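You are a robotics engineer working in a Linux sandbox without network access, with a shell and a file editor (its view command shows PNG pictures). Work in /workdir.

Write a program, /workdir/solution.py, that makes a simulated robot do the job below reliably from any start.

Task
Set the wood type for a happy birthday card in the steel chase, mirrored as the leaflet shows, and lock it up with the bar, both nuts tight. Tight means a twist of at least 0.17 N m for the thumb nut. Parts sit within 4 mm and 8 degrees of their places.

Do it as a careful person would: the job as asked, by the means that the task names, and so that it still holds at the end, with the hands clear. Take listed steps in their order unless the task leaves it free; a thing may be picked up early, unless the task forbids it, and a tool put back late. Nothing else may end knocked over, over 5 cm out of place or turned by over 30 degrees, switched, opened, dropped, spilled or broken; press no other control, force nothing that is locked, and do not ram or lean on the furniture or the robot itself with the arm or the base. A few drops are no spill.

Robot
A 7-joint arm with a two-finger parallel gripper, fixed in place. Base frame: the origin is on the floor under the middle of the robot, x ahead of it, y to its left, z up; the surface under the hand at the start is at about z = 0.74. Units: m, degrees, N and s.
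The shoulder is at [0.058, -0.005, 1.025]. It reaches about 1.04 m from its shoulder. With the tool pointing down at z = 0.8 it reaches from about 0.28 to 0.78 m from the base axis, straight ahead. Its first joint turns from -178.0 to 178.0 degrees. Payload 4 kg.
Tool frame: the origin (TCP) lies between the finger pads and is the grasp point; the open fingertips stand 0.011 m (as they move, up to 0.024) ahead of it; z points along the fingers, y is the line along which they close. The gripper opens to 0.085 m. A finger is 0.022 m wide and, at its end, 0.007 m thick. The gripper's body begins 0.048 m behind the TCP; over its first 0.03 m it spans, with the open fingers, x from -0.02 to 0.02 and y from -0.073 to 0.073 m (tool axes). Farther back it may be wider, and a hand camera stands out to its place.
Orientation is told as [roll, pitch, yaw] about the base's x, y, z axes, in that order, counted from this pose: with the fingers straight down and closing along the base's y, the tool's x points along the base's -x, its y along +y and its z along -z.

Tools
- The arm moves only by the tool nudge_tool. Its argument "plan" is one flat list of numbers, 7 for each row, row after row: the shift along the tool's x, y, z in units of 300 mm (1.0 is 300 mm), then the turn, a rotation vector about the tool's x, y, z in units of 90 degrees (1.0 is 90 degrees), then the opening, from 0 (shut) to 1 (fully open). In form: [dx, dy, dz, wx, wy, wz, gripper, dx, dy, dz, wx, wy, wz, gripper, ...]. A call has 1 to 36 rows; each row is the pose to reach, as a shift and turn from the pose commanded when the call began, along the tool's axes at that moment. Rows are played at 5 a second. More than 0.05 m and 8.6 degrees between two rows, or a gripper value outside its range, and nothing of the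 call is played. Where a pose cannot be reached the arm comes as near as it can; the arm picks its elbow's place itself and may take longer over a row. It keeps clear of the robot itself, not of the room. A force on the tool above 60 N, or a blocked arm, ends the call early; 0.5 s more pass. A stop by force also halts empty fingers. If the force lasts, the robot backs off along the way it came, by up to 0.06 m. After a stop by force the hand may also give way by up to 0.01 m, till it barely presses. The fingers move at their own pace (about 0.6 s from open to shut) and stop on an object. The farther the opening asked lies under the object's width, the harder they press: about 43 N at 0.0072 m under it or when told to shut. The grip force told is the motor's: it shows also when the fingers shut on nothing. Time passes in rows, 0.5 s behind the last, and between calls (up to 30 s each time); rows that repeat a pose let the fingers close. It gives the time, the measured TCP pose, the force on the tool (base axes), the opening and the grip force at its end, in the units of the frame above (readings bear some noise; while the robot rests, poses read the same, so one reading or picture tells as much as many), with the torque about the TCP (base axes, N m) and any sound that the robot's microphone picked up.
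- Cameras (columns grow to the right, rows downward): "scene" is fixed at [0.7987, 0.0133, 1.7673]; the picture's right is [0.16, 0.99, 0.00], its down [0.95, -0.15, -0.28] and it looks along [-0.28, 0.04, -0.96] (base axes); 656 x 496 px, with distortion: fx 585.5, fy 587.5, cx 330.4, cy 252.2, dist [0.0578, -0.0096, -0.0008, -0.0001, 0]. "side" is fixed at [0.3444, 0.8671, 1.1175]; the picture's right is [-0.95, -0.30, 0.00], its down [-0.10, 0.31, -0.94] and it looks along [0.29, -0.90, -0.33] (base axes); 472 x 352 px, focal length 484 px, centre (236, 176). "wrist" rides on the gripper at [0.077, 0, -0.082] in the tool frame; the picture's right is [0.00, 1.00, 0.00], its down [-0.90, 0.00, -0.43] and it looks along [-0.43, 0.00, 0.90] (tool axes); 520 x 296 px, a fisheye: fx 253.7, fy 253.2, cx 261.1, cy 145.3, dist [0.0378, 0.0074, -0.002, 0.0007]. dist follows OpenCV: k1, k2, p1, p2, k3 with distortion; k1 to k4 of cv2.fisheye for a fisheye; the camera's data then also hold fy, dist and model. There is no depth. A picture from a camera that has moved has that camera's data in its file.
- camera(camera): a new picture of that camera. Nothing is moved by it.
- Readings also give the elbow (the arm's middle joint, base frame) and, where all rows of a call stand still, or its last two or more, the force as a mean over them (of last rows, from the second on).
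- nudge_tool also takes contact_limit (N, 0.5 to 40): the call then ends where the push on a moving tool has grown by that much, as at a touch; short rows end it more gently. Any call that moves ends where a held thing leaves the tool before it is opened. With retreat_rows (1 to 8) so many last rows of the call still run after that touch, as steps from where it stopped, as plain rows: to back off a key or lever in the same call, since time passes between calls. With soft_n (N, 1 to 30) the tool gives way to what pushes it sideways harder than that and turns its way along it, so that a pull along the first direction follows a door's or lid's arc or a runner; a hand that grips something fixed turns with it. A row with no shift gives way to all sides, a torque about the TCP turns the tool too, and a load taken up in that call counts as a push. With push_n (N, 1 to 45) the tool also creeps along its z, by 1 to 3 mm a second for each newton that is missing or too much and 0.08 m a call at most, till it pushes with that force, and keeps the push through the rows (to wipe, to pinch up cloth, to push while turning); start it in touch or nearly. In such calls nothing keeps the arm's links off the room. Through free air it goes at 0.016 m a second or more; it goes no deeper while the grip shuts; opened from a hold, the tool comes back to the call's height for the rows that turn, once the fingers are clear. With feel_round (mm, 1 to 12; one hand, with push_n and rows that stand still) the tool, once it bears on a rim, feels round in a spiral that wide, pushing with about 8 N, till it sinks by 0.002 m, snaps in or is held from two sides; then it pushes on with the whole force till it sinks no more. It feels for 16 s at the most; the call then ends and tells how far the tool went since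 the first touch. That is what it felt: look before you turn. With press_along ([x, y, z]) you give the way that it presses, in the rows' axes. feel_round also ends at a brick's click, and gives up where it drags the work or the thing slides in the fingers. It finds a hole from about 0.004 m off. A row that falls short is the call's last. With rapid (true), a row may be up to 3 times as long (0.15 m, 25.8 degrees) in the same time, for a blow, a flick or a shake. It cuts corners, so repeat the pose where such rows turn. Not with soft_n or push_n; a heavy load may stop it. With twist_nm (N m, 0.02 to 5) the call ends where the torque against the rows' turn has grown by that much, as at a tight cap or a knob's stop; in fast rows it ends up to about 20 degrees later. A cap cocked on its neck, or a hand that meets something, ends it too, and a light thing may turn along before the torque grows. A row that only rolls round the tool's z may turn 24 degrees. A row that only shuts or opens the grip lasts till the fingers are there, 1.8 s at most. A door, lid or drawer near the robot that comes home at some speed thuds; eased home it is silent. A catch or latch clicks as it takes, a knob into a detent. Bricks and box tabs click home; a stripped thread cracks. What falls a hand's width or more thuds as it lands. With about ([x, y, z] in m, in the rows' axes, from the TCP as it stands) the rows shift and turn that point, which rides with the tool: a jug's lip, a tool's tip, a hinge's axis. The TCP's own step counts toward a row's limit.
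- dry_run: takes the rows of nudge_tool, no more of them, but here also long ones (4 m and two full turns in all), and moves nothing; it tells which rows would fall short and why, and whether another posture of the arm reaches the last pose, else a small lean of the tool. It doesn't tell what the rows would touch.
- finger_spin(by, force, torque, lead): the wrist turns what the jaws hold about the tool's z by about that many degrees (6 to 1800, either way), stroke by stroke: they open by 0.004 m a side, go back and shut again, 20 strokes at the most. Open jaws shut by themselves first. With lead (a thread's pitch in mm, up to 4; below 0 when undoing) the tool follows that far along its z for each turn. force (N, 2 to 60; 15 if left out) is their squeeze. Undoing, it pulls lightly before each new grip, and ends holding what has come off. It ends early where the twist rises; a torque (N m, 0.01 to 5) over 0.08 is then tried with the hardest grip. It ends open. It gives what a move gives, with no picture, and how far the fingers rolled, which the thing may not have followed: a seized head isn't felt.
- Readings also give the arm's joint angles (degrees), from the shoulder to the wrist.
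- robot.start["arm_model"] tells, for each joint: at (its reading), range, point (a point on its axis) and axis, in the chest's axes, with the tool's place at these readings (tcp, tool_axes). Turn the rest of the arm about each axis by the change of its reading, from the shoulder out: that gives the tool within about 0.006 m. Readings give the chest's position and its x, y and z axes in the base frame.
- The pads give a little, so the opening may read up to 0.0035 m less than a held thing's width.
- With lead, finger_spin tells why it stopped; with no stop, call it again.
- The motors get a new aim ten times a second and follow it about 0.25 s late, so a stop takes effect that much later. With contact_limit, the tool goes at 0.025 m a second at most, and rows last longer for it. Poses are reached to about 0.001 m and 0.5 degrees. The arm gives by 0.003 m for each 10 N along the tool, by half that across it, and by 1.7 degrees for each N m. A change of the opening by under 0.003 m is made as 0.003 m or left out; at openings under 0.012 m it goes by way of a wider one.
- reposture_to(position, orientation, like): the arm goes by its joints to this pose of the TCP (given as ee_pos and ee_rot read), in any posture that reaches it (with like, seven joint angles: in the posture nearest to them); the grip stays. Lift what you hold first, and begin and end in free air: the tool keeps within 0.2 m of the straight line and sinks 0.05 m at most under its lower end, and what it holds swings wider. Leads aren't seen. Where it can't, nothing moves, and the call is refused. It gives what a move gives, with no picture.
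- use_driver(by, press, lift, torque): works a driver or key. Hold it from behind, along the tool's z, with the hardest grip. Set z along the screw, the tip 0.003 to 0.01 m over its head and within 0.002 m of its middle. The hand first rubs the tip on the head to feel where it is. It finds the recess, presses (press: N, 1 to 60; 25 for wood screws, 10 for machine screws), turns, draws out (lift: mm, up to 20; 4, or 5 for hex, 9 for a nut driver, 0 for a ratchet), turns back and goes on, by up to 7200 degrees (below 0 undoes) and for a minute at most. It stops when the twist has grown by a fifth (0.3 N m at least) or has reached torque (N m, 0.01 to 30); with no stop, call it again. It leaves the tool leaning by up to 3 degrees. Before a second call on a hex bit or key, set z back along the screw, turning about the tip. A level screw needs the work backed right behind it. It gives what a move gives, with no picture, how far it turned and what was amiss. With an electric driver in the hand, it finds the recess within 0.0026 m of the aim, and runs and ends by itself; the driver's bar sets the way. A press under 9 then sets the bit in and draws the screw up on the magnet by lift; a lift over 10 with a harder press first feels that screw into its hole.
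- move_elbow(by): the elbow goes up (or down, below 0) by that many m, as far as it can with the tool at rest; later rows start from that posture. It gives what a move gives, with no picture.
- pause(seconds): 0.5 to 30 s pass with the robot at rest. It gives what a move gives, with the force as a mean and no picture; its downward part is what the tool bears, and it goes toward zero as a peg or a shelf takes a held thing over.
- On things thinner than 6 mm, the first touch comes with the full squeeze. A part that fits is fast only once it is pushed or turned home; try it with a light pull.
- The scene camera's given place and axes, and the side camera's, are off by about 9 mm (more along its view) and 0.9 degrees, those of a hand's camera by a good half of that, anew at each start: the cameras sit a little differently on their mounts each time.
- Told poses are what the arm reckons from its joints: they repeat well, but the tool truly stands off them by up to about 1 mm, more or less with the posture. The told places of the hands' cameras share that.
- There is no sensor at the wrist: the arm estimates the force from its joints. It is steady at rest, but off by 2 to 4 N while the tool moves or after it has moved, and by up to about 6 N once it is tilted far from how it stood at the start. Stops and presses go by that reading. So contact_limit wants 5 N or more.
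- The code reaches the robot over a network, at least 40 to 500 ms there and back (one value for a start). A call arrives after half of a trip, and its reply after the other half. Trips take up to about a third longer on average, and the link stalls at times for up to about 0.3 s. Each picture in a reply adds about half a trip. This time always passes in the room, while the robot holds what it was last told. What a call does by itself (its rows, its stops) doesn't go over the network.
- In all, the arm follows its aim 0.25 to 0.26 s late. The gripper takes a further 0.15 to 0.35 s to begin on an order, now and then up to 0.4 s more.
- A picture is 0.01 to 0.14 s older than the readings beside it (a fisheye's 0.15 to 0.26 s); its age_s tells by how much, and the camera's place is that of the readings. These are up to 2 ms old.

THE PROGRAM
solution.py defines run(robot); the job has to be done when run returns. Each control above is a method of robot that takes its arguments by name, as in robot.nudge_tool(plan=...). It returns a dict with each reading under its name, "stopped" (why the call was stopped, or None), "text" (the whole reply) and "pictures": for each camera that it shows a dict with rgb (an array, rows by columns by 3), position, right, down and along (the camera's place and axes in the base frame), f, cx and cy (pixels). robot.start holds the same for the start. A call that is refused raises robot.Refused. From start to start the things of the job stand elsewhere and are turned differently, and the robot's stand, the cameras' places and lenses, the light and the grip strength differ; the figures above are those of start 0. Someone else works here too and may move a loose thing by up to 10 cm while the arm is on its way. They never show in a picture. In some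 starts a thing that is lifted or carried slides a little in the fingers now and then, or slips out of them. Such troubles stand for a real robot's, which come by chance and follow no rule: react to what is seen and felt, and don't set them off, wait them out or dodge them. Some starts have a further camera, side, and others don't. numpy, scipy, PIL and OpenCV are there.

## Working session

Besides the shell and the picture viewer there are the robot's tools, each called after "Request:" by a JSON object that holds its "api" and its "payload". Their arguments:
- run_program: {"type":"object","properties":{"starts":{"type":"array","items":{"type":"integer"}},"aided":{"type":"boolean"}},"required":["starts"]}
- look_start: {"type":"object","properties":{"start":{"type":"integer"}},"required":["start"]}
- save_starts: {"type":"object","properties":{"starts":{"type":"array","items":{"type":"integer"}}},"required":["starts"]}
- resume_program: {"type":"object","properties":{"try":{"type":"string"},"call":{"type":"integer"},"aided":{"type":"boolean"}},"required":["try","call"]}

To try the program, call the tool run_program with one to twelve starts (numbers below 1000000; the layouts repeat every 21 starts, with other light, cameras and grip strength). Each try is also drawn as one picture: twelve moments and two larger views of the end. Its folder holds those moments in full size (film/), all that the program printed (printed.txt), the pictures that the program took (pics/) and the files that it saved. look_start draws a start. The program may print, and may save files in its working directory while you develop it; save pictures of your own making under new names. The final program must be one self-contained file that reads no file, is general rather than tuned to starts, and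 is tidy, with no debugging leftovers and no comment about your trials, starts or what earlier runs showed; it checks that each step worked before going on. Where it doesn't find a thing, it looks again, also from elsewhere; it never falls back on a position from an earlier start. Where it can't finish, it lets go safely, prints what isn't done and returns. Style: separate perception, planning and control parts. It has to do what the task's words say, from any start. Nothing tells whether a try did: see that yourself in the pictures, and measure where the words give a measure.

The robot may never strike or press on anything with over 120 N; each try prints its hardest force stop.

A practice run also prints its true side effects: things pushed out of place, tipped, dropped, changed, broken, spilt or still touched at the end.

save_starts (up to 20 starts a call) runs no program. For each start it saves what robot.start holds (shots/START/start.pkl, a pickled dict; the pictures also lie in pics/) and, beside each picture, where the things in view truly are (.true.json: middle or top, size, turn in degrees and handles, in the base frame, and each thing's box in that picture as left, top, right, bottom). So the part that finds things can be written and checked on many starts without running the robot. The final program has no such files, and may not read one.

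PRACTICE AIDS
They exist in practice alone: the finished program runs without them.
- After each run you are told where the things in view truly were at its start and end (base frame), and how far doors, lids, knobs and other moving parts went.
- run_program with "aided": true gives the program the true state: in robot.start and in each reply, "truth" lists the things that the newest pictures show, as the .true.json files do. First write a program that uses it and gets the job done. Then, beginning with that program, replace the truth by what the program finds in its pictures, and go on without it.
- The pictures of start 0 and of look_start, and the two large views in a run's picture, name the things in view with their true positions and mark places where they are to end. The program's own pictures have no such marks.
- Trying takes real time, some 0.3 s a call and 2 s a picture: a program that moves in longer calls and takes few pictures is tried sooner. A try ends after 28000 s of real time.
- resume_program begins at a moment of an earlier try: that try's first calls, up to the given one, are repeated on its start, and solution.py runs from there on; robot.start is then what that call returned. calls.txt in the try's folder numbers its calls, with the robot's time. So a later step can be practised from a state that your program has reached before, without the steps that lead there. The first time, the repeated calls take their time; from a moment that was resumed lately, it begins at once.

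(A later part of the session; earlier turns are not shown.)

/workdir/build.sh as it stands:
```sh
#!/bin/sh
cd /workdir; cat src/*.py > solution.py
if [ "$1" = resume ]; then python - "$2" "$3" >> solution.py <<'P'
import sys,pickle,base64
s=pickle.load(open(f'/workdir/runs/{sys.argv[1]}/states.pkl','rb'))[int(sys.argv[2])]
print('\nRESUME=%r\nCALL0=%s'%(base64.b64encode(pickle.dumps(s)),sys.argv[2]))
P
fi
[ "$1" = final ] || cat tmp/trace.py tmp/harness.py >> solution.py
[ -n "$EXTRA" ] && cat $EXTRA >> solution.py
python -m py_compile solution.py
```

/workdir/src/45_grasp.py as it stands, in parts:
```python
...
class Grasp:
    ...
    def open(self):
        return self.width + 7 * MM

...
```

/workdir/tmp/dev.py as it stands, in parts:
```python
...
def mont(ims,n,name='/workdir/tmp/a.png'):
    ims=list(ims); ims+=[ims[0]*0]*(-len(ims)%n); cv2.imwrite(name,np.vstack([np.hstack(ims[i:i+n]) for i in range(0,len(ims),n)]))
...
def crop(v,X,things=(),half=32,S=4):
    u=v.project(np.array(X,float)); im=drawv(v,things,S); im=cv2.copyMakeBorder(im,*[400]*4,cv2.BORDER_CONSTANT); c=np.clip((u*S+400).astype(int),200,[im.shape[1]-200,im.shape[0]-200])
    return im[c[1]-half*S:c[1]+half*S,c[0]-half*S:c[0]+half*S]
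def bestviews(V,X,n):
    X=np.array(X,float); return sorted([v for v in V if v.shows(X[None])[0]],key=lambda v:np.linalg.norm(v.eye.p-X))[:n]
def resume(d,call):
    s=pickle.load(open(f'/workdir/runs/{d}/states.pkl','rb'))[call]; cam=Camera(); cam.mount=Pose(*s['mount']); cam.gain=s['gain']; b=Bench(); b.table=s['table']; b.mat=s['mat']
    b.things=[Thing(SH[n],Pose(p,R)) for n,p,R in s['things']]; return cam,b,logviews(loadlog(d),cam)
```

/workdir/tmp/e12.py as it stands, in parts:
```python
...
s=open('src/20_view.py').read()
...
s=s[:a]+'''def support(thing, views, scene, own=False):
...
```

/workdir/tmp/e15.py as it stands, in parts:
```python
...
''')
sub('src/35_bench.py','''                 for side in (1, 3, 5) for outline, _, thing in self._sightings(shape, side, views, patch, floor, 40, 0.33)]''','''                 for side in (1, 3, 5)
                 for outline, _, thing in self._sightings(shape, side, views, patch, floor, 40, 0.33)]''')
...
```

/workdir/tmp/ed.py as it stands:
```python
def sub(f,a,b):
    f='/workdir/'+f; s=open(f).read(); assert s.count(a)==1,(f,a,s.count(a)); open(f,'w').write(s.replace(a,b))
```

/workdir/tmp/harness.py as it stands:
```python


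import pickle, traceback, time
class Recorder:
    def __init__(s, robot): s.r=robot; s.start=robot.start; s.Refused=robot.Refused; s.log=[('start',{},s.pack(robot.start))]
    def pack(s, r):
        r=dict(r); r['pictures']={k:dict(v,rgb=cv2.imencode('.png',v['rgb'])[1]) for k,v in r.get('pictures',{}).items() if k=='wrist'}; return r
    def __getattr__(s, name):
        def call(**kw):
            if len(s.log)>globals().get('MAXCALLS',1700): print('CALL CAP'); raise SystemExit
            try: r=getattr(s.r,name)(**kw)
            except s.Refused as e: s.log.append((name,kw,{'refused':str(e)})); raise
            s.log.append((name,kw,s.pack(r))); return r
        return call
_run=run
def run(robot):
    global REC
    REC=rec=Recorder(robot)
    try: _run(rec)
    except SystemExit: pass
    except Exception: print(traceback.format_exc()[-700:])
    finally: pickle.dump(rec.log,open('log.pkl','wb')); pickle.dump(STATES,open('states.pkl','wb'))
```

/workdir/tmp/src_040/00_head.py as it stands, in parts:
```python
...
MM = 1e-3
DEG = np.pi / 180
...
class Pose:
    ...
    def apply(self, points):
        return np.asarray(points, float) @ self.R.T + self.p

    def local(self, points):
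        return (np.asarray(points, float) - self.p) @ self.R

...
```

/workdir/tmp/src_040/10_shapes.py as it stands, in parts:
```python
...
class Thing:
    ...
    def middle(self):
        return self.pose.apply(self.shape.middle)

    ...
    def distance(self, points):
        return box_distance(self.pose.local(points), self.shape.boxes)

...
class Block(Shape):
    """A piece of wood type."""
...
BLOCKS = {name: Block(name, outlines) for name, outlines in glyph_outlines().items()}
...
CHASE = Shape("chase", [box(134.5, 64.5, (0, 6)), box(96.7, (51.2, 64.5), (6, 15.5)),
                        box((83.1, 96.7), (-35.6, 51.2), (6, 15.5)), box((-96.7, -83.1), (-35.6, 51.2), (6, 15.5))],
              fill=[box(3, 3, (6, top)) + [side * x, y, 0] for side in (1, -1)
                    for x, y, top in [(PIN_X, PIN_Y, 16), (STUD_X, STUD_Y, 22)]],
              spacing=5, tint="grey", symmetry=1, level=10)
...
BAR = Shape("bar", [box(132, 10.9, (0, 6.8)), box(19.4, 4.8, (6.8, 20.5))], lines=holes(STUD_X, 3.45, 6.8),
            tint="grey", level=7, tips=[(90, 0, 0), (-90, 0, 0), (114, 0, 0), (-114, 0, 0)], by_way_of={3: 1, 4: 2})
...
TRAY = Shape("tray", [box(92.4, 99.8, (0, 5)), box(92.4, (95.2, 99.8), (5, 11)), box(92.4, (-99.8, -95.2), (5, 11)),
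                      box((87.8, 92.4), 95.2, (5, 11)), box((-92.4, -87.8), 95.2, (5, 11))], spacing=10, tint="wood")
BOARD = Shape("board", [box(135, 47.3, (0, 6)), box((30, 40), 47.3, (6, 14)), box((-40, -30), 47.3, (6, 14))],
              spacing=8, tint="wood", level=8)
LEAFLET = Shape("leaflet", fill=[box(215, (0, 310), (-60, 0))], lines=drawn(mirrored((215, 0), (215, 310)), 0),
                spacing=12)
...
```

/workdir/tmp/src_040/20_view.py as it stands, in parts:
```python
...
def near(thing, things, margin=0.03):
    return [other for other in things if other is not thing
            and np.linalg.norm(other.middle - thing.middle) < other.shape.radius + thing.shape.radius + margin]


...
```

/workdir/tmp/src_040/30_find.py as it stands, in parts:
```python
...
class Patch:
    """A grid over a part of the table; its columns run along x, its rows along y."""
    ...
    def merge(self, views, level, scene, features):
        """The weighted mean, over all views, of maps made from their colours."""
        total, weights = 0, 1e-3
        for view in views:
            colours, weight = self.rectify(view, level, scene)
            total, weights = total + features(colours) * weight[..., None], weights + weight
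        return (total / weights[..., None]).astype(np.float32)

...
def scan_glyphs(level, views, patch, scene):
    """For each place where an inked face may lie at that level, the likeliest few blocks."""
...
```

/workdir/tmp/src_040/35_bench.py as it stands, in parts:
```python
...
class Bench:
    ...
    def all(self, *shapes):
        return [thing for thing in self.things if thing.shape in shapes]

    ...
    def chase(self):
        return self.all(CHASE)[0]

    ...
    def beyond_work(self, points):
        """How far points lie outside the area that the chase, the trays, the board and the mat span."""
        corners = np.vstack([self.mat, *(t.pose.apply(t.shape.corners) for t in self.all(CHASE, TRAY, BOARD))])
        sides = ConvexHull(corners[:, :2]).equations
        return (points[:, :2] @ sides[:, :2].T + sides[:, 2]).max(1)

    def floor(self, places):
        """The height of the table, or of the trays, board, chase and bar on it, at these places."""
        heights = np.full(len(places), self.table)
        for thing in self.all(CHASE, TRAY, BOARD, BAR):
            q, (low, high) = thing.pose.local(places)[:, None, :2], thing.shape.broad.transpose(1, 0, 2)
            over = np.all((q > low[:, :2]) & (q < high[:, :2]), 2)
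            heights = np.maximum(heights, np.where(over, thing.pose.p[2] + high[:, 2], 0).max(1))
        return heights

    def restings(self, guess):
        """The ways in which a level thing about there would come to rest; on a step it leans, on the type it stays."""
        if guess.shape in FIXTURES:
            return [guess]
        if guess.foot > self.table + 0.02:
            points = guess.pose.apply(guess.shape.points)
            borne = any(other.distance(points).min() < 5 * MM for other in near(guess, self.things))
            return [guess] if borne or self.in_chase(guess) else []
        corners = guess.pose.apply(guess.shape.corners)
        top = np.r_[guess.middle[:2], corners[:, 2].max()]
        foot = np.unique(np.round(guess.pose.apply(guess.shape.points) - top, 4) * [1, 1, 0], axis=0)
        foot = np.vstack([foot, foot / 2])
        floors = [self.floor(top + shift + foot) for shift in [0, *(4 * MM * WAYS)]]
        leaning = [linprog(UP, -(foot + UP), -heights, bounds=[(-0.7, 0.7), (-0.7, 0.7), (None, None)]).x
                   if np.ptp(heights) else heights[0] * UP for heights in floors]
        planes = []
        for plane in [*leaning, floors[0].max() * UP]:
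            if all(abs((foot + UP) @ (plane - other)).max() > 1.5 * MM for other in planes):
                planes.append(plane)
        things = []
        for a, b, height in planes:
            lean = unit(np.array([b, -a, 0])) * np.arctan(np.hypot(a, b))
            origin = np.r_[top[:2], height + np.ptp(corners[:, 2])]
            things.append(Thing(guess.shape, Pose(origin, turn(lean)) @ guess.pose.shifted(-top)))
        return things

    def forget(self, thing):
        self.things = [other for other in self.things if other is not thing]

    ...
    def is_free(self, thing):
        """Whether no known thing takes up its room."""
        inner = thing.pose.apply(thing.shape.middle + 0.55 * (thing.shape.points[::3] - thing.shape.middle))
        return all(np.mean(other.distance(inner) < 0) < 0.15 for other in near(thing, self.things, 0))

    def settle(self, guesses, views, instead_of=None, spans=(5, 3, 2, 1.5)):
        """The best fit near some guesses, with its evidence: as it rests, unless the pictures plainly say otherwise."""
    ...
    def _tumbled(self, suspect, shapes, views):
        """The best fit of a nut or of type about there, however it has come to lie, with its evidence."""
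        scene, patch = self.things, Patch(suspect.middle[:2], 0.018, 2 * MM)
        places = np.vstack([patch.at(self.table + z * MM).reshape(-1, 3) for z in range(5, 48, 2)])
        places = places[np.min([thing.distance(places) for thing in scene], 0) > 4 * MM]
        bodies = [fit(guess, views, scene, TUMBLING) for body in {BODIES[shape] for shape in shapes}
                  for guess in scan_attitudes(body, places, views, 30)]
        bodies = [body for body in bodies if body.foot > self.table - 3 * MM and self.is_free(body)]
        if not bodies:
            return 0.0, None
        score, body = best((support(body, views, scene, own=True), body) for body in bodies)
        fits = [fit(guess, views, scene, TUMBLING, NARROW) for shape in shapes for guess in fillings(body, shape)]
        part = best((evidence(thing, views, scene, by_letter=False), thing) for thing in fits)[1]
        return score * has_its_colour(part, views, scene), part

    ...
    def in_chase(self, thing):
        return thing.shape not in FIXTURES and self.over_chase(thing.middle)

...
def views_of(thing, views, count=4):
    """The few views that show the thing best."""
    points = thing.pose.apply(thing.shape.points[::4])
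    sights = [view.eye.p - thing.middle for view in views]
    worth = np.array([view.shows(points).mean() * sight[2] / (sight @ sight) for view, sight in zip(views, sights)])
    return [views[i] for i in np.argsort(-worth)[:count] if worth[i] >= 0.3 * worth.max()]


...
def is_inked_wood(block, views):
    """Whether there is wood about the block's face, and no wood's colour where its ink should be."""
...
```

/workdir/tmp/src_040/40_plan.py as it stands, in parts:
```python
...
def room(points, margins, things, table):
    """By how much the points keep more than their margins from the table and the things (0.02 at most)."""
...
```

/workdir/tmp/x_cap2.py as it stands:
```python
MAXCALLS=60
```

```bash
cd /workdir && echo 'MAXCALLS=200' > tmp/x_cap2.py && EXTRA=tmp/x_cap2.py ./build.sh; export OMP_NUM_THREADS=1 OPENBLAS_NUM_THREADS=1; (timeout 1500 python -u tmp/cover.py 1 'range(120,240)' > tmp/c2.txt 2>&1 &)
```

```text
(no output)
```

Request:
{"api": "resume_program", "payload": {"try": "041_start20028", "call": 306}}

```text
start 20028: the program ran to its end; ended at 1035 s after 200 calls; force stops 0; side effects: none; picture: runs/042_start20028/film.png
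truly, at the start (base frame, m): type chase middle [0.601, -0.048, 0.751], turned -91.0 degrees; daisy block middle [0.65, 0.277, 0.757], turned -87.0 degrees; letter h block middle [0.587, 0.182, 0.757], turned -173.0 degrees; letter a block middle [0.65, 0.225, 0.757], turned -92.0 degrees; letter p block middle [0.59, 0.277, 0.757], turned -93.0 degrees; letter p block middle [0.65, -0.377, 0.757], turned -93.0 degrees; letter y block middle [0.65, 0.173, 0.757], turned -90.0 degrees; daisy block middle [0.655, -0.322, 0.757], turned -132.0 degrees; letter b block middle [0.59, -0.377, 0.757], turned -92.0 degrees; letter i block middle [0.71, 0.173, 0.757], turned -91.0 degrees; letter r block middle [0.59, -0.273, 0.757], turned -89.0 degrees; letter t block middle [0.696, 0.235, 0.757], turned -179.0 degrees; letter h block middle [0.717, -0.371, 0.757], turned 131.0 degrees; letter d block middle [0.59, 0.225, 0.757], turned -91.0 degrees; letter a block middle [0.59, -0.325, 0.757], turned -87.0 degrees; letter y block middle [0.722, -0.274, 0.757], turned 78.0 degrees
truly, at the end (base frame, m): type chase middle [0.601, -0.048, 0.751], turned -91.0 degrees; daisy block middle [0.636, 0.02, 0.758], turned -91.0 degrees; letter h block middle [0.634, -0.091, 0.758], turned 89.0 degrees; letter a block middle [0.634, -0.069, 0.758], turned -91.0 degrees; letter p block middle [0.635, -0.048, 0.758], turned -91.0 degrees; letter p block middle [0.635, -0.026, 0.758], turned -91.0 degrees; letter y block middle [0.635, -0.005, 0.758], turned -91.0 degrees; daisy block middle [0.634, -0.116, 0.758], turned 90.0 degrees; letter b block middle [0.581, -0.119, 0.758], turned -91.0 degrees; letter i block middle [0.581, -0.101, 0.758], turned -91.0 degrees; letter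 r block middle [0.581, -0.084, 0.758], turned -91.0 degrees; letter t block middle [0.581, -0.062, 0.758], turned -90.0 degrees; letter h block middle [0.58, -0.041, 0.758], turned -90.0 degrees; letter d block middle [0.581, -0.019, 0.758], turned -90.0 degrees; letter a block middle [0.581, 0.002, 0.758], turned -90.0 degrees; letter y block middle [0.582, 0.024, 0.758], turned -90.0 degrees
#154 * in the top row trouble: the hand met something
CALL CAP
```

```bash
cd /workdir; cut -c1-200 runs/042_start20028/trace.txt | head -70; wc -l tmp/c2.txt; awk '$2!="ok" || $NF+0>25' tmp/c2.txt | cut -c1-170
```

```text
   adopt [] ['1.35', '1.05', '1.03', '0.93'] doubt ['bar', 'bar', 'bar']
   adopt [('bar', 3, '0', '687.3 -47.5 749.0')] ['0.59'] doubt []
   examined bar 687.4 -47.6 749.1 5 -> [('bar', 3)]
   adopt [] ['1.40', '1.40', '1.09', '1.03', '0.93', '0.92'] doubt ['spacer', 'spacer', 'spacer', 'spacer']
   examined spacer 608.5 -45.7 760.6 5 -> [('spacer', 0)]
   suspects * [(1, '827.2 -103.4 756.2'), (1, '822.4 -190.8 755.1'), (1, '833.3 7.4 759.2'), (1, '835.5 45.3 759.5'), (1, '829.0 -66.8 758.6'), (5, '634.5 -116.1 771.6'), (5, '634.8 20.2 771.6'), (5, 
   adopt [('*', 2, '28', '834.5 -86.4 779.6')] ['0.47'] doubt []
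   examined * 827.2 -103.4 756.2 4 -> [('*', 2)]
   adopt [('*', 3, '2', '842.5 14.0 772.8')] ['0.46'] doubt []
   examined * 833.3 7.4 759.2 4 -> [('*', 3)]
   examined * 835.5 45.3 759.5 4 -> []
   suspects H [(1, '833.4 -20.2 749.6'), (1, '839.9 67.7 751.3'), (5, '634.2 -5.4 771.6'), (1, '841.6 115.8 751.2'), (5, '634.2 -83.3 771.6')]
   examined H 634.2 -5.4 771.6 5 -> [('P', 0)]
   examined H 841.6 115.8 751.2 4 -> []
   elbow 406.2 66.9 1255.0 -> 398.9 19.1 1273.0 -0.5 -0.4 0.0 -0.0 -0.1 0.0 chest axes: [[1.0, 0.0, 0.0], [0.0, 1.0, 0.0], [0.0, 0.0, 1.0]]
   examined H 634.2 -83.3 771.6 5 -> [('A', 0)]
   adopt [] ['0.56', '0.56', '0.54', '0.47', '0.40', '0.00'] doubt ['I', 'I']
   suspects H [(1, '823.1 -212.8 759.5'), (5, '823.0 -168.9 769.6'), (3, '827.7 -54.7 786.7'), (1, '832.8 30.5 770.1'), (1, '819.3 -195.9 778.7'), (5, '825.2 -108.3 776.6'), (1, '830.4 -8.4 769.8')]
   examined H 823.0 -168.9 769.6 4 -> []
   examined H 827.7 -54.7 786.7 4 -> []
   examined H 819.3 -195.9 778.7 4 -> []
known chase leaflet tray tray board bar spacer nut nut E L A T R Y D I H B * * P A | missing ['Y', 'P', 'H'] table 740.5
== #151 t906 * in the top row
   confirm P True 0.81 moved 0.2 -0.4 0.0 -0.0 0.0 -1.6 slot 43.7 0.9 -0.1 0.3 8.2 -2.4
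   #154 move STOP stopped in row 8: the force on the tool chang at 634.8 -28.5 795.1 F -0.9 0.2 2.7
  !! TROUBLE #154 the hand met something
  recover #154 
   chase True 0.83 -0.2 -0.2 -0.0 -0.0 0.0 -0.0
   suspects H [(5, '632.1 -6.2 760.4'), (1, '708.2 61.5 748.9'), (1, '706.4 -100.0 753.0'), (1, '707.9 5.8 757.1'), (5, '632.6 -89.6 771.6'), (5, '708.0 -152.8 755.6'), (1, '708.3 26.6 757.1'), (1, '7
   adopt [('Y', 0, '0', '634.3 -4.9 758.3')] ['0.74'] doubt []
   examined H 632.1 -6.2 760.4 5 -> [('Y', 0)]
   examined H 708.2 61.5 748.9 5 -> []
   examined H 706.4 -100.0 753.0 5 -> []
   suspects H [(5, '584.2 -40.5 776.4')]
120 tmp/c2.txt
162 ok H side0 slant0 at [64. 95. 12.] foot -0 1 setH 34s
```

```bash
cd /workdir && cat > tmp/q3.py <<'P'
exec(open('/workdir/tmp/dev.py').read())
cam,b,V=resume('042_start20028',151)
L=b.all(LEAFLET)[0]; print(L.pose.p/MM,L.pose.yaw/DEG)
ims=[]
for t in b.all(BLOCKS['*']):
    print((L.pose.local(t.middle)/MM),L.distance(t.pose.apply(t.shape.points)).min()/MM,(t.foot-b.table)/MM,b.beyond_work(t.middle[None])/MM)
    ims+=[crop(v,t.middle,[t,L],half=60,S=3) for v in bestviews(V,t.middle,4)]
mont(ims,4)
P
timeout 200 python -u tmp/q3.py; cat src/30_find.py | sed -n 1,258p
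```

```text
[827.66 -75.61 745.32] -94.41591906650132
[10.79 33.15 10.94] -6.191021025995751 18.38030878790331 [37.06]
[-90.05  28.91   8.12] -12.481262366236058 14.676496790374305 [44.]


# =============================================================================
# Perception: searching pictures for things
# =============================================================================

TABLE_COLOUR = np.array([180, 110, 62], np.float32)


def balance(views):
    """The colour gains that give the table top its usual colour."""
    colours = np.vstack([view.rgb[:170:3, ::3].reshape(-1, 3) for view in views]).astype(np.float32)
    brown = (colours[:, 0] > 1.25 * colours[:, 1]) & (colours[:, 0] > 40)
    return TABLE_COLOUR / np.median(colours[brown], 0)


def ramp(x, zero, one):
    return np.clip((x - zero) / (one - zero), 0, 1)


def warmth(colours):
    return (colours[..., 0] - colours[..., 2]) / (colours[..., 0] + 20)


def tint_of(colours, name):
    """How much each colour is that of a material, 0 to 1."""
    r, g, b = np.moveaxis(colours, -1, 0)
    warm, yellow = warmth(colours), (2 * g - r - b) / (r + g + 20)
    if name == "grey":
        return ramp(warm, 0.36, 0.24) * ramp(abs(yellow - 0.02), 0.14, 0.08)
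    if name == "paper":
        return tint_of(colours, "grey") * ramp(g, 100, 140)
    if name == "wood":
        return ramp(warm, 0.1, 0.25) * ramp(yellow, -0.05, -0.01)
    if name == "golden":
        return ramp(warm, 0.5, 0.62) * ramp(yellow, -0.03, 0.02)
    if name == "brass":
        return np.maximum(tint_of(colours, "golden"), ramp(g, 190, 230))
    if name == "red":
        return ramp(yellow, -0.13, -0.2)
    return ramp(warm, 0.3, 0.15) * ramp(yellow, 0.12, 0.2)


def edge_directions(colours):
    """For each pixel a complex number: its angle is twice that of the edge's normal, its size 0 to 1."""
    dy, dx = np.gradient(colours, axis=(0, 1))
    edges = ((dx + 1j * dy) ** 2).sum(2)
    return edges / (abs(edges) + 12 ** 2)


class Patch:
    """A grid over a part of the table; its columns run along x, its rows along y."""

    def __init__(self, centre, half, cell):
        counts = np.ceil(np.broadcast_to(half, 2) / cell)
        self.cell = cell
        self.places = np.stack(np.meshgrid(*(c + cell * np.arange(-n, n + 1) for c, n in zip(centre, counts))), -1)

    def at(self, level):
        return np.dstack([self.places, np.full(self.places.shape[:2], level)])

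    def rectify(self, view, level, scene):
        """The picture laid on this level, and a weight: 0 out of sight, most where seen from straight above."""
        points = self.at(level)
        coarse = points[::3, ::3]
        seen = view.shows(coarse.reshape(-1, 3), scene).reshape(coarse.shape[:2])
        seen = ndimage.minimum_filter(seen, 3).repeat(3, 0).repeat(3, 1)[:points.shape[0], :points.shape[1]]
        return view.sample(view.project(points)), seen * unit(view.eye.p - points)[..., 2] ** 8

    def merge(self, views, level, scene, features):
        """The weighted mean, over all views, of maps made from their colours."""
        total, weights = 0, 1e-3
        for view in views:
            colours, weight = self.rectify(view, level, scene)
            total, weights = total + features(colours) * weight[..., None], weights + weight
        return (total / weights[..., None]).astype(np.float32)

    def outlines(self, views, level, tint, scene):
        """Maps of the edges' directions (cosine and sine of twice their angle) and of a tint."""
        def features(colours):
            edges = edge_directions(colours)
            return np.dstack([edges.real, edges.imag, tint_of(colours, tint)])

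        return cv2.GaussianBlur(self.merge(views, level, scene, features), None, 0.7)

    def peaks(self, score, count, apart):
        """Indices of the highest cells that lie that far apart."""
        tops = np.argwhere(score >= ndimage.maximum_filter(score, int(2 * apart / self.cell) | 1))
        return [tuple(top) for top in tops[np.argsort(-score[tuple(tops.T)])[:count]]]


def correlate(image, kernel):
    half = len(kernel) // 2
    return cv2.matchTemplate(cv2.copyMakeBorder(image, *[half] * 4, cv2.BORDER_CONSTANT), kernel, cv2.TM_CCORR)


@functools.lru_cache(2000)
def stencil(shape, side, yaw, cell):
    """What a shape that rests on that side looks like on the maps of Patch.outlines."""
    thing = Thing(shape, Pose.flat((0, 0, 0), yaw) @ shape.rests[side])
    points, tangents = thing.pose.apply(shape.points), shape.tangents @ thing.pose.R.T
    level = (abs(points[:, 2] - shape.levels[side]) < 9 * MM) & (abs(tangents[:, 2]) < 0.5)
    points, tangents = points[level], tangents[level]
    grid = Patch((0, 0), np.linalg.norm(points[:, :2], axis=1).max() + 6 * cell, cell).at(4 * MM)
    kernel = np.zeros(grid.shape, np.float32)
    columns, rows = np.round(points[:, :2] / cell).astype(int).T + len(kernel) // 2
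    direction = -(tangents[:, 0] + 1j * tangents[:, 1]) ** 2
    np.add.at(kernel, (rows, columns), np.c_[direction.real, direction.imag, 0 * rows] / len(points))
    inside = (thing.distance(grid.reshape(-1, 3)) < 0).reshape(grid.shape[:2])
    around = ndimage.binary_dilation(inside, iterations=5) & ~ndimage.binary_dilation(inside)
    kernel[..., 2] = 0.5 * (inside / inside.sum() - around / around.sum())
    return kernel


def scan_outline(shape, side, floor, views, patch, scene, count):
    """Likely places, as (score, thing), of a shape that rests on that side and that floor."""
    maps = patch.outlines(views, floor + shape.levels[side], shape.tint, scene)
    yaws = np.arange(0, 2 * np.pi / (2 if side else shape.symmetry), 2 * patch.cell / shape.radius)
    score, yaw = best_of((correlate(maps, stencil(shape, side, yaw, patch.cell)), yaw) for yaw in yaws)
    return [(score[top], Thing(shape, Pose.flat([*patch.places[top], floor], yaw[top]) @ shape.rests[side]))
            for top in patch.peaks(score, count, shape.radius / 3)]


ATTITUDES = [turn([0, 0, yaw * DEG]) @ turn([0, pitch * DEG, 0]) @ turn([roll * DEG, 0, 0])
             for yaw in range(0, 360, 15) for pitch in range(0, 91, 15)
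             for roll in np.linspace(-90, 90, 2 * round(6 * np.cos(pitch * DEG)) or 1, endpoint=False)]


def scan_attitudes(shape, places, views, count):
    """The likeliest poses of a small box or disc that has its middle at one of the places, turned any way."""
    centre, scores = places.mean(0), np.zeros((len(ATTITUDES), len(places)), np.float32)
    things = [Thing(shape, Pose(centre - R @ shape.middle, R)) for R in ATTITUDES]
    for view in views:
        sight = view.eye.p - centre
        across = unit(np.cross(view.eye.R[:, 1], sight))
        screen = Pose(centre, np.c_[across, np.cross(unit(sight), across), unit(sight)])
        edges = edge_directions(view.sample(view.project(screen.apply(Patch((0, 0), 0.0695, MM).at(0)))))
        windows = sliding_window_view(ndimage.gaussian_filter(edges, 1.8)[::2, ::2], (41, 41))
        q = screen.local(places)
        shifts = np.clip(np.round(q[:, 1::-1] / (1 - q[:, 2:] / np.linalg.norm(sight)) / (2 * MM)) + 20, 0, 40)
        for score, thing in zip(scores, things):
            points, tangents = thing.edges_toward(view.eye.p)
            columns, rows = np.round(screen.local(points)[:, :2] / (2 * MM)).astype(int).T + 15
            directions = -(tangents @ screen.R[:, :2] @ [1, -1j]) ** 2
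            match = np.tensordot(directions / abs(directions).sum(), windows[rows, columns], 1).real
            score += match[tuple(shifts.astype(int).T)]
    return [Thing(shape, things[i].pose.shifted(places[scores[i].argmax()] - centre))
            for i in np.argsort(-scores.max(1))[:count]]


def best_of(scored):
    """Cell by cell, the highest of several maps, and the label that came with it."""
    best, labels = -np.inf, 0
    for score, label in scored:
        best, labels = np.maximum(best, score), np.where(score > best, label, labels)
    return best, labels


def find_leaflet(views, table):
    """The leaflet, placed so that the pictures show most paper on its face and least just around it."""
    scales, middle = np.array([0.5, 0.85, 0.97, 1.03, 1.15]), LEAFLET.points.mean(0)
    probes = middle + scales[:, None, None] * (LEAFLET.points[::6] - middle)
    papers = [cv2.blur(tint_of(view.rgb * view.camera.gain, "paper"), (5, 5)) - 0.4 for view in views]

    def pose_at(x, y, yaw):
        return Pose.flat((x, y, table), yaw) @ LEAFLET.rests[0]

    def best_near(starts, step, reach):
        offsets = np.array(list(itertools.product(range(-reach, reach + 1), repeat=3))) * [step, step, step * 8]
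        places = (starts[:, None] + offsets).reshape(-1, 3)
        poses = [pose_at(*place) for place in places]
        points, scores = np.array([pose.apply(probes) for pose in poses]), 0
        for view, paper in zip(views, papers):
            grid = view.project(points).reshape(len(places), -1, 2).astype(np.float32)
            rings = cv2.remap(paper, grid, None, cv2.INTER_LINEAR).reshape(points.shape[:3]).sum(2)
            scores += (rings @ np.sign(1 - scales)) * [pose.local(view.eye.p)[2] > 0 for pose in poses]
        return places[np.argsort(-scores)[:12]]

    places = best_near(best_near(best_near(np.array([[0.65, 0, 0]]), 0.04, 10), 0.012, 2), 0.004, 2)
    leaflet = Thing(LEAFLET, pose_at(*places[0]))
    return fit(leaflet, views_of(leaflet, views), [], (10, 10, 1, 0.5, 0.5, 3), (12, 8, 5, 3, 2))


def bareness(colours):
    """High on bare wood and on the mat, and low on the inked faces, also where they shine."""
    r, g, b = np.moveaxis(colours, -1, 0)
    return 1.3 * r - b + 2.5 * np.maximum(g - r, 0)


@functools.lru_cache(2000)
def glyph_pattern(block, yaw, cell):
    """The block's top as a window, and in it bare wood against ink, with mean 0 and length 1."""
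    half, fine = int(0.024 / cell), 5
    size = (2 * half + 1) * fine

    def painted(outlines):
        corners = [(outline @ turn(-yaw * UP)[:2, :2] * MM / cell * fine + (size - 1) / 2) * 16 for outline in outlines]
        image = np.zeros((size, size), np.float32)
        cv2.fillPoly(image, [outline.round().astype(np.int32) for outline in corners], 1, shift=4)
        return cv2.resize(image, (2 * half + 1,) * 2, interpolation=cv2.INTER_AREA)

    x, y = block.width / 2 + 0.7, block.LENGTH / 2 + 0.7
    window = (painted([mirrored((x, y), (x, -y))]) > 0.5).astype(np.float32)
    ink = cv2.GaussianBlur(painted(block.outlines), None, 0.8 * MM / cell)
    pattern = window * (ink[window > 0].mean() - ink)
    return window, pattern / np.linalg.norm(pattern)


def scan_glyphs(level, views, patch, scene):
    """For each place where an inked face may lie at that level, the likeliest few blocks."""
    maps = patch.merge(views, level, scene, lambda colours: bareness(colours)[..., None] - 150)[..., 0]

    @functools.lru_cache(40)
    def contrast(width, step):
        window, _ = glyph_pattern(next(b for b in BLOCKS.values() if b.width == width), step * 10 * DEG, patch.cell)
        variance = correlate(maps ** 2, window) - correlate(maps, window) ** 2 / window.sum()
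        return np.sqrt(np.maximum(variance, 0) + 12 ** 2 * window.sum())

    found = [(block, *best_of((correlate(maps, glyph_pattern(block, step * 10 * DEG, patch.cell)[1])
                               / contrast(block.width, step % 18), step * 10 * DEG)
                              for step in range(18 if block.reversible else 36))) for block in BLOCKS.values()]
    score = np.max([scores for _, scores, _ in found], 0)
    places = []
    for row, column in patch.peaks(score, 60, 0.008):
        if score[row, column] < 0.42:
            break
        around = np.s_[max(row - 5, 0):row + 6, max(column - 5, 0):column + 6]
        guesses = []
        for block, scores, yaws in sorted(found, key=lambda entry: -entry[1][around].max())[:4]:
            top = np.unravel_index(scores[around].argmax(), scores[around].shape)
            foot = [*patch.places[around][top], level - Block.RELIEF * MM]
            guesses.append(Thing(block, Pose.flat(foot, yaws[around][top])))
        places.append(guesses + [Thing(daisy.shape, daisy.pose @ Pose.flat((0, 0, 0), petals * 45 * DEG))
                                 for daisy in guesses if daisy.shape.name == "*" for petals in (1, 2, 3)])
    return places


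def face_points(block):
    window, _ = glyph_pattern(block.shape, 0.0, MM)
    return block.pose.apply(Patch((0, 0), (len(window) // 2 - 0.5) * MM, MM).at(Block.RELIEF * MM)[window > 0])


def likeness(thing, views, scene):
    """How well the pictures show the block's inked face where it should be; None if they do not see it."""
    window, pattern = glyph_pattern(thing.shape, 0.0, MM)
    face = face_points(thing)
    scores, weights = [], []
    for view in views:
        facing = unit(view.eye.p - thing.middle) @ thing.pose.R[:, 2]
        seen = view.shows(face, near(thing, scene))
        if facing > 0.3 and seen.mean() > 0.75:
            colours, expected = view.sample(view.project(face[seen])), pattern[window > 0][seen]
            expected = (expected - expected.mean()) / expected.std()
            # Ink differs from wood in one way in plain light, in another in shadow, and in a third in glare.
            cues = bareness(colours) / 8, 25 * warmth(colours), np.minimum(colours @ [-1, 2, -1], 30) / 4
            scores.append(max(np.mean(expected * cue) / np.hypot(cue.std(), 1) for cue in cues))
            weights.append(cues[0].std() * (facing / np.linalg.norm(view.eye.p - thing.middle)) ** 3)
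    return np.average(scores, weights=weights) if scores else None
```

View /workdir/tmp/a.png

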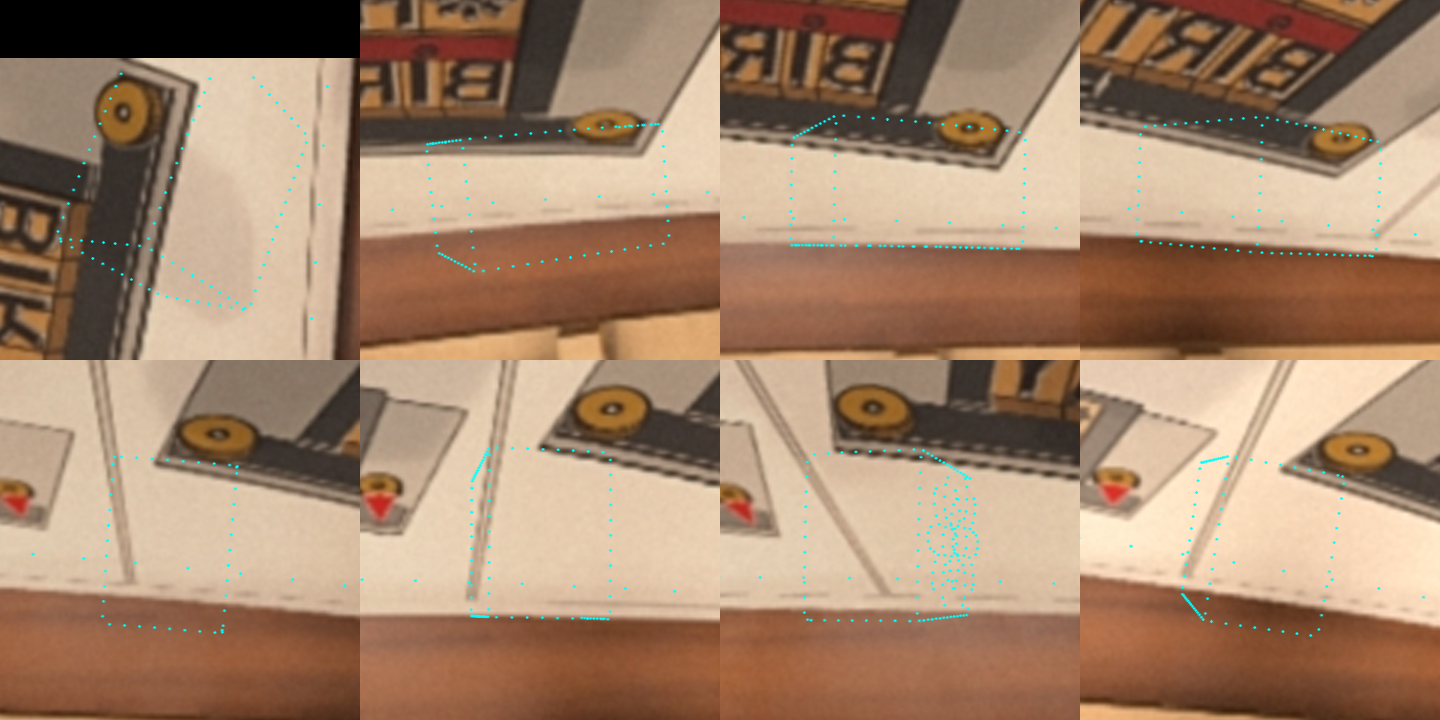

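```bash
cd /workdir && python - <<'P'
import sys; sys.path.insert(0,'tmp')
from ed import sub
f='src/35_bench.py'
sub(f,'''            points = guess.pose.apply(guess.shape.points)
            borne = any(other.distance(points).min() < 5 * MM for other in near(guess, self.things))
            return [guess] if borne or self.in_chase(guess) else []
''','''            return [guess] if self.is_borne(guess) else []
''')
sub(f,'''        """Whether no known thing takes up its room."""
        inner = thing.pose.apply(thing.shape.middle + 0.55 * (thing.shape.points[::3] - thing.shape.middle))
        return all(np.mean(other.distance(inner) < 0) < 0.15 for other in near(thing, self.things, 0))
''','''        """Whether no known thing takes up its room. What seems to lie on the leaflet is only printed there."""
        inner = thing.pose.apply(thing.shape.middle + 0.55 * (thing.shape.points[::3] - thing.shape.middle))
        return all(np.mean(other.distance(inner) < 8 * MM * (other.shape is LEAFLET)) < 0.15
                   for other in near(thing, self.things, 0))

    def is_borne(self, thing):
        """Whether it touches the table or something on that, rather than hanging in the air."""
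        points = thing.pose.apply(thing.shape.points)
        return (-3 * MM < thing.foot - self.table < 7 * MM or thing.foot > self.table and self.in_chase(thing)
                or any(other.shape is not LEAFLET and other.distance(points).min() < 5 * MM
                       for other in near(thing, self.things)))
''')
sub(f,"if body.foot > self.table - 3 * MM and self.is_free(body)]","if self.is_borne(body) and self.is_free(body)]")
sub(f,'''        return (-3 * MM < thing.foot - self.table < 7 * MM or thing.foot > self.table and self.in_chase(thing)
                or any(other.shape is not LEAFLET and other.distance(points).min() < 5 * MM
                       for other in near(thing, self.things)))
''','''        return thing.foot > self.table - 3 * MM and (
            thing.foot < self.table + 7 * MM or self.in_chase(thing)
            or any(other.distance(points).min() < 5 * MM for other in near(thing, self.things)))
''')
P
cat > tmp/q4.py <<'P'
exec(open('/workdir/tmp/dev.py').read())
cam,b,V=resume('042_start20028',151)
print([b.is_free(t) for t in [Thing(x.shape,x.pose) for x in b.all(BLOCKS['*'])] if not b.forget(t)])
b.things=[t for t in b.things if not isinstance(t.shape,Block)]
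print([v.call for v in V])
for name,views in [('first',[v for v in V if 17<v.call<62]),('again',[v for v in V if 154<v.call<163])]:
    patch=Patch(b.chase.pose.p[:2],0.15,1.3*MM)
    for fl in (3,6):
        out=[]
        for g in scan_glyphs(b.table+fl*MM+Block.RELIEF*MM,views,patch,b.all(LEAFLET)):
            l=b.chase.pose.local(g[0].middle)/MM
            if not b.in_chase(g[0]): continue
            close=views_of(g[0],views); rs=[t for x in g for t in b.restings(x)]; sc,t=b.settle(rs,close,spans=(3,2,1.5))
            out.append('%s(%.0f,%.0f) f%d i%d %s %.2f s%.0f'%(g[0].shape.name,l[0],l[1],b.is_free(g[0]),is_inked_wood(g[0],close),t.shape.name,sc,t.slant/DEG))
        print(name,fl,len(views),' | '.join(out))
maps = patch.merge(views, b.table+28*MM, b.all(LEAFLET), lambda c: c)
views=[v for v in V if 17<v.call<62]
maps2 = patch.merge(views, b.table+25*MM, b.all(LEAFLET), lambda c: c)
mont([cv2.resize(np.clip(m,0,255).astype(np.uint8)[:,:,::-1],None,fx=3,fy=3) for m in (maps,maps2)],2)
P
timeout 300 python -u tmp/q4.py
```

```text
[False, False]
[4, 6, 8, 10, 12, 14, 16, 18, 20, 22, 24, 26, 28, 30, 32, 34, 36, 38, 40, 42, 44, 46, 48, 50, 52, 54, 56, 58, 60, 62, 64, 66, 68, 70, 72, 74, 76, 78, 80, 82, 84, 86, 88, 90, 92, 94, 96, 98, 100, 102, 104, 106, 108, 110, 112, 114, 116, 118, 120, 122, 124, 127, 129, 131, 133, 135, 137, 139, 141, 143, 145, 147, 149, 151, 153, 157, 159, 161, 163, 165, 167, 169, 171, 173, 175, 177, 179, 181, 183, 185, 187, 189, 191, 193, 195, 197, 199]
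first 3 22 A(-51,-21) f1 i1 A 0.78 s0 | T(14,-21) f1 i1 T 0.79 s0 | *(-68,33) f1 i1 T 0.36 s0 | Y(-73,-21) f1 i1 Y 0.77 s0 | Y(-44,33) f1 i1 T 0.33 s0 | P(-22,34) f1 i1 P 0.18 s0 | R(35,-21) f1 i1 R 0.82 s0 | I(53,-20) f1 i1 I 0.78 s0 | H(43,33) f1 i1 I 0.26 s0 | H(-8,-21) f1 i1 H 0.73 s0 | P(-0,34) f1 i1 L 0.28 s0 | A(21,33) f1 i1 Y 0.19 s0 | D(-28,-21) f1 i1 D 0.74 s0 | B(70,-20) f1 i1 B 0.74 s0 | *(66,33) f1 i1 L 0.37 s0 | L(78,6) f0 i1 L 0.43 s5 | P(76,-29) f1 i1 R 0.43 s0 | T(-16,21) f0 i1 T 0.20 s33 | L(71,47) f1 i1 L 0.32 s0 | L(100,51) f1 i1 P 0.31 s0 | L(-79,20) f0 i1 L 0.41 s0 | L(-42,5) f0 i0 L 0.46 s0 | L(-63,49) f0 i1 L 0.33 s0 | A(-91,-19) f0 i1 I 0.37 s0 | L(17,16) f0 i0 L 0.30 s0 | A(-18,-22) f1 i1 E 0.46 s0 | T(30,-32) f1 i1 T 0.44 s0 | L(96,1) f0 i1 L 0.37 s0 | H(-28,-33) f1 i1 E 0.46 s0 | L(-103,56) f1 i1 L 0.27 s0 | L(-96,8) f0 i1 A 0.33 s0 | L(-73,5) f0 i0 L 0.36 s17 | L(-81,41) f0 i1 L 0.39 s0 | L(7,48) f1 i1 E 0.19 s0 | L(64,-3) f0 i1 L 0.39 s0 | L(96,37) f0 i1 L 0.33 s0 | L(-21,1) f0 i0 L 0.38 s0
first 6 22 A(-51,-21) f1 i1 A 0.78 s0 | T(14,-21) f1 i1 T 0.79 s0 | Y(-71,-20) f1 i1 Y 0.77 s0 | R(35,-21) f1 i1 R 0.82 s0 | *(-68,33) f1 i1 T 0.36 s0 | H(-8,-21) f1 i1 H 0.73 s0 | P(-22,34) f1 i1 P 0.18 s0 | Y(-44,33) f1 i1 T 0.33 s0 | D(-28,-20) f1 i1 D 0.73 s0 | A(21,33) f1 i1 A 0.18 s0 | B(70,-19) f1 i1 B 0.74 s0 | H(43,33) f1 i1 I 0.26 s0 | P(-0,34) f1 i1 L 0.22 s0 | I(53,-20) f1 i1 I 0.78 s0 | *(66,33) f1 i1 L 0.37 s0 | P(76,-29) f1 i1 P 0.35 s24 | L(77,7) f1 i1 L 0.44 s0 | L(100,49) f1 i1 L 0.35 s0 | L(71,47) f1 i1 L 0.32 s0 | L(-79,20) f1 i1 L 0.41 s0 | H(-28,-33) f1 i1 E 0.46 s0 | L(-61,48) f1 i1 L 0.38 s0 | L(-42,6) f0 i0 L 0.31 s0 | A(-18,-21) f1 i1 A 0.47 s0 | T(30,-32) f1 i1 T 0.44 s0 | L(16,16) f0 i0 L 0.31 s0 | A(-90,-19) f0 i1 I 0.37 s0 |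 L(-97,-10) f1 i1 A 0.37 s0 | L(96,1) f1 i1 L 0.35 s0 | L(-81,7) f1 i1 L 0.37 s0 | H(-55,6) f0 i0 H 0.43 s0 | L(-106,56) f1 i1 L 0.29 s0 | L(-95,10) f0 i1 L 0.37 s0 | L(-38,-4) f1 i1 L 0.42 s0
again 3 3 H(43,33) f1 i1 H 0.34 s0 | T(14,-21) f1 i1 T 0.79 s0 | *(-68,33) f1 i1 T 0.36 s0 | Y(-71,-21) f1 i1 Y 0.80 s0 | A(-51,-21) f1 i1 A 0.78 s0 | P(-22,34) f1 i1 P 0.23 s0 | Y(-44,32) f1 i1 Y 0.33 s0 | I(53,-22) f1 i1 I 0.75 s0 | A(21,33) f1 i1 A 0.32 s26 | R(37,-21) f1 i1 R 0.77 s0 | P(-0,34) f1 i1 L 0.35 s0 | H(-8,-22) f1 i1 H 0.75 s0 | B(72,-20) f1 i1 B 0.74 s0 | D(-28,-21) f1 i1 D 0.75 s0 | *(67,33) f1 i1 L 0.34 s0 | L(77,6) f0 i1 L 0.43 s28 | L(97,50) f0 i1 L 0.40 s0 | L(-103,63) f1 i1 L 0.30 s0 | L(-79,19) f0 i1 L 0.39 s7 | L(72,47) f1 i1 L 0.33 s0 | L(115,57) f1 i1 L 0.39 s0 | P(70,-32) f1 i1 P 0.52 s0 | L(-42,5) f0 i0 L 0.48 s0 | L(78,-6) f0 i1 * 0.37 s0 | L(121,-46) f1 i0 L 0.46 s0 | L(-61,48) f1 i1 P 0.22 s0 | A(-90,-19) f0 i1 A 0.37 s0 | I(76,-59) f1 i1 I 0.43 s0 | L(-98,-51) f1 i0 L 0.40 s0 | L(94,3) f0 i1 L 0.36 s0 | I(97,-59) f1 i1 I 0.44 s0 | L(-95,10) f0 i1 L 0.36 s0 | L(95,23) f0 i1 L 0.30 s0 | L(-96,-1) f0 i1 L 0.36 s0 | A(-90,29) f0 i1 L 0.33 s0 | T(30,-32) f1 i1 H 0.47 s0 | L(-51,48) f1 i1 L 0.24 s0 | L(22,18) f0 i1 L 0.33 s0 | L(-21,1) f0 i0 L 0.43 s0 | A(-18,-24) f1 i1 T 0.50 s0 | L(121,-29) f1 i0 I 0.43 s0
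again 6 3 T(14,-21) f1 i1 T 0.79 s0 | Y(-71,-20) f1 i1 Y 0.80 s0 | A(21,33) f1 i1 I 0.26 s0 | P(-22,34) f1 i1 P 0.23 s0 | A(-51,-21) f1 i1 A 0.78 s0 | Y(-43,33) f1 i1 T 0.30 s0 | I(53,-20) f1 i1 I 0.75 s0 | H(43,33) f1 i1 H 0.34 s0 | R(35,-21) f1 i1 R 0.77 s0 | *(-68,33) f1 i1 T 0.36 s0 | H(-8,-21) f1 i1 H 0.75 s0 | P(-0,34) f1 i1 L 0.31 s0 | D(-28,-21) f1 i1 D 0.75 s0 | B(70,-19) f1 i1 B 0.74 s0 | *(66,33) f1 i1 * 0.34 s0 | L(77,7) f1 i1 L 0.34 s0 | P(70,-31) f1 i1 P 0.52 s0 | L(96,50) f1 i1 L 0.41 s0 | L(-101,64) f1 i1 T 0.33 s0 | L(-79,20) f1 i1 L 0.39 s0 | L(71,47) f1 i1 L 0.34 s0 | L(114,57) f1 i1 L 0.44 s0 | L(121,-45) f1 i0 L 0.46 s0 | L(-42,6) f0 i0 L 0.31 s0 | A(-90,-18) f0 i1 L 0.38 s0 | I(76,-58) f1 i1 I 0.43 s0 | L(-61,48) f1 i1 P 0.22 s0 | L(94,3) f0 i1 L 0.36 s0 | I(95,-58) f1 i1 I 0.44 s0 | L(-97,-50) f1 i0 L 0.38 s0 | I(106,-58) f1 i0 I 0.44 s0 | L(-95,10) f0 i1 L 0.36 s0 | L(93,23) f0 i1 L 0.33 s0 | I(-86,32) f0 i1 L 0.37 s0 | A(-18,-22) f1 i1 E 0.47 s0 | L(-96,-2) f1 i1 L 0.34 s23 | T(30,-32) f1 i1 H 0.47 s0 | L(95,37) f0 i1 L 0.33 s0 | L(121,-28) f1 i0 I 0.43 s0 | I(33,-58) f1 i0 I 0.38 s0
```

View /workdir/tmp/a.png

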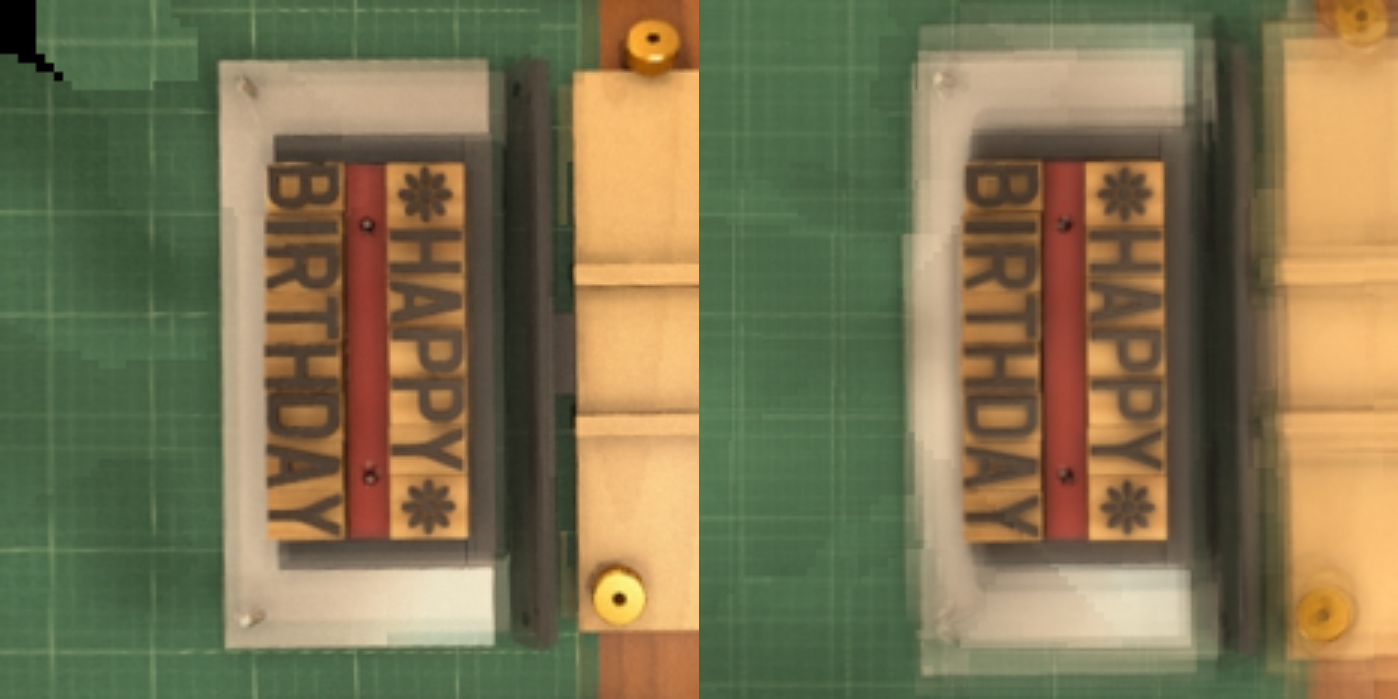

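```bash
cd /workdir && python - <<'P'
import sys; sys.path.insert(0,'tmp')
from ed import sub
f='src/35_bench.py'
sub(f,'''        """The height of the table, or of the trays, board, chase and bar on it, at these places."""
        heights = np.full(len(places), self.table)
        for thing in self.all(CHASE, TRAY, BOARD, BAR):
''','''        """The height of the table, or of the trays, board, chase and level bar on it, at these places."""
        heights = np.full(len(places), self.table)
        for thing in self.all(CHASE, TRAY, BOARD) + [bar for bar in self.all(BAR) if bar.pose.tilt < 10 * DEG]:
''')
P
timeout 300 python -u tmp/q4.py | tail -4 | cut -c1-420;  echo 'MAXCALLS=260' > tmp/x_cap2.py && EXTRA=tmp/x_cap2.py ./build.sh
```

```text
first 3 22 A(-51,-21) f1 i1 A 0.78 s0 | T(14,-21) f1 i1 T 0.79 s0 | *(-68,33) f1 i1 * 0.80 s1 | Y(-73,-21) f1 i1 Y 0.77 s0 | Y(-44,33) f1 i1 Y 0.79 s0 | P(-22,34) f1 i1 P 0.79 s0 | R(35,-21) f1 i1 R 0.82 s0 | I(53,-20) f1 i1 I 0.78 s0 | H(43,33) f1 i1 H 0.78 s0 | H(-8,-21) f1 i1 H 0.73 s0 | P(-0,34) f1 i1 P 0.78 s0 | A(21,33) f1 i1 A 0.76 s0 | D(-28,-21) f1 i1 D 0.74 s0 | B(70,-20) f1 i1 B 0.74 s0 | *(66,33) f1 i1 * 
first 6 22 A(-51,-21) f1 i1 A 0.78 s0 | T(14,-21) f1 i1 T 0.79 s0 | Y(-71,-20) f1 i1 Y 0.77 s0 | R(35,-21) f1 i1 R 0.82 s0 | *(-68,33) f1 i1 * 0.80 s1 | H(-8,-21) f1 i1 H 0.73 s0 | P(-22,34) f1 i1 P 0.79 s0 | Y(-44,33) f1 i1 Y 0.79 s0 | D(-28,-20) f1 i1 D 0.73 s0 | A(21,33) f1 i1 A 0.78 s0 | B(70,-19) f1 i1 B 0.74 s0 | H(43,33) f1 i1 H 0.78 s0 | P(-0,34) f1 i1 P 0.78 s0 | I(53,-20) f1 i1 I 0.78 s0 | *(66,33) f1 i1 * 
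again 3 3 H(43,33) f1 i1 H 0.81 s0 | T(14,-21) f1 i1 T 0.79 s0 | *(-68,33) f1 i1 * 0.81 s2 | Y(-71,-21) f1 i1 Y 0.80 s0 | A(-51,-21) f1 i1 A 0.78 s0 | P(-22,34) f1 i1 P 0.80 s0 | Y(-44,32) f1 i1 Y 0.82 s5 | I(53,-22) f1 i1 I 0.75 s0 | A(21,33) f1 i1 A 0.79 s0 | R(37,-21) f1 i1 R 0.77 s0 | P(-0,34) f1 i1 P 0.79 s0 | H(-8,-22) f1 i1 H 0.75 s0 | B(72,-20) f1 i1 B 0.74 s0 | D(-28,-21) f1 i1 D 0.75 s0 | *(67,33) f1 i1 * 0
again 6 3 T(14,-21) f1 i1 T 0.79 s0 | Y(-71,-20) f1 i1 Y 0.80 s0 | A(21,33) f1 i1 A 0.79 s0 | P(-22,34) f1 i1 P 0.80 s0 | A(-51,-21) f1 i1 A 0.78 s0 | Y(-43,33) f1 i1 Y 0.82 s4 | I(53,-20) f1 i1 I 0.75 s0 | H(43,33) f1 i1 H 0.81 s0 | R(35,-21) f1 i1 R 0.77 s0 | *(-68,33) f1 i1 * 0.81 s2 | H(-8,-21) f1 i1 H 0.75 s0 | P(-0,34) f1 i1 P 0.79 s0 | D(-28,-21) f1 i1 D 0.75 s0 | B(70,-19) f1 i1 B 0.74 s0 | *(66,33) f1 i1 * 0
```

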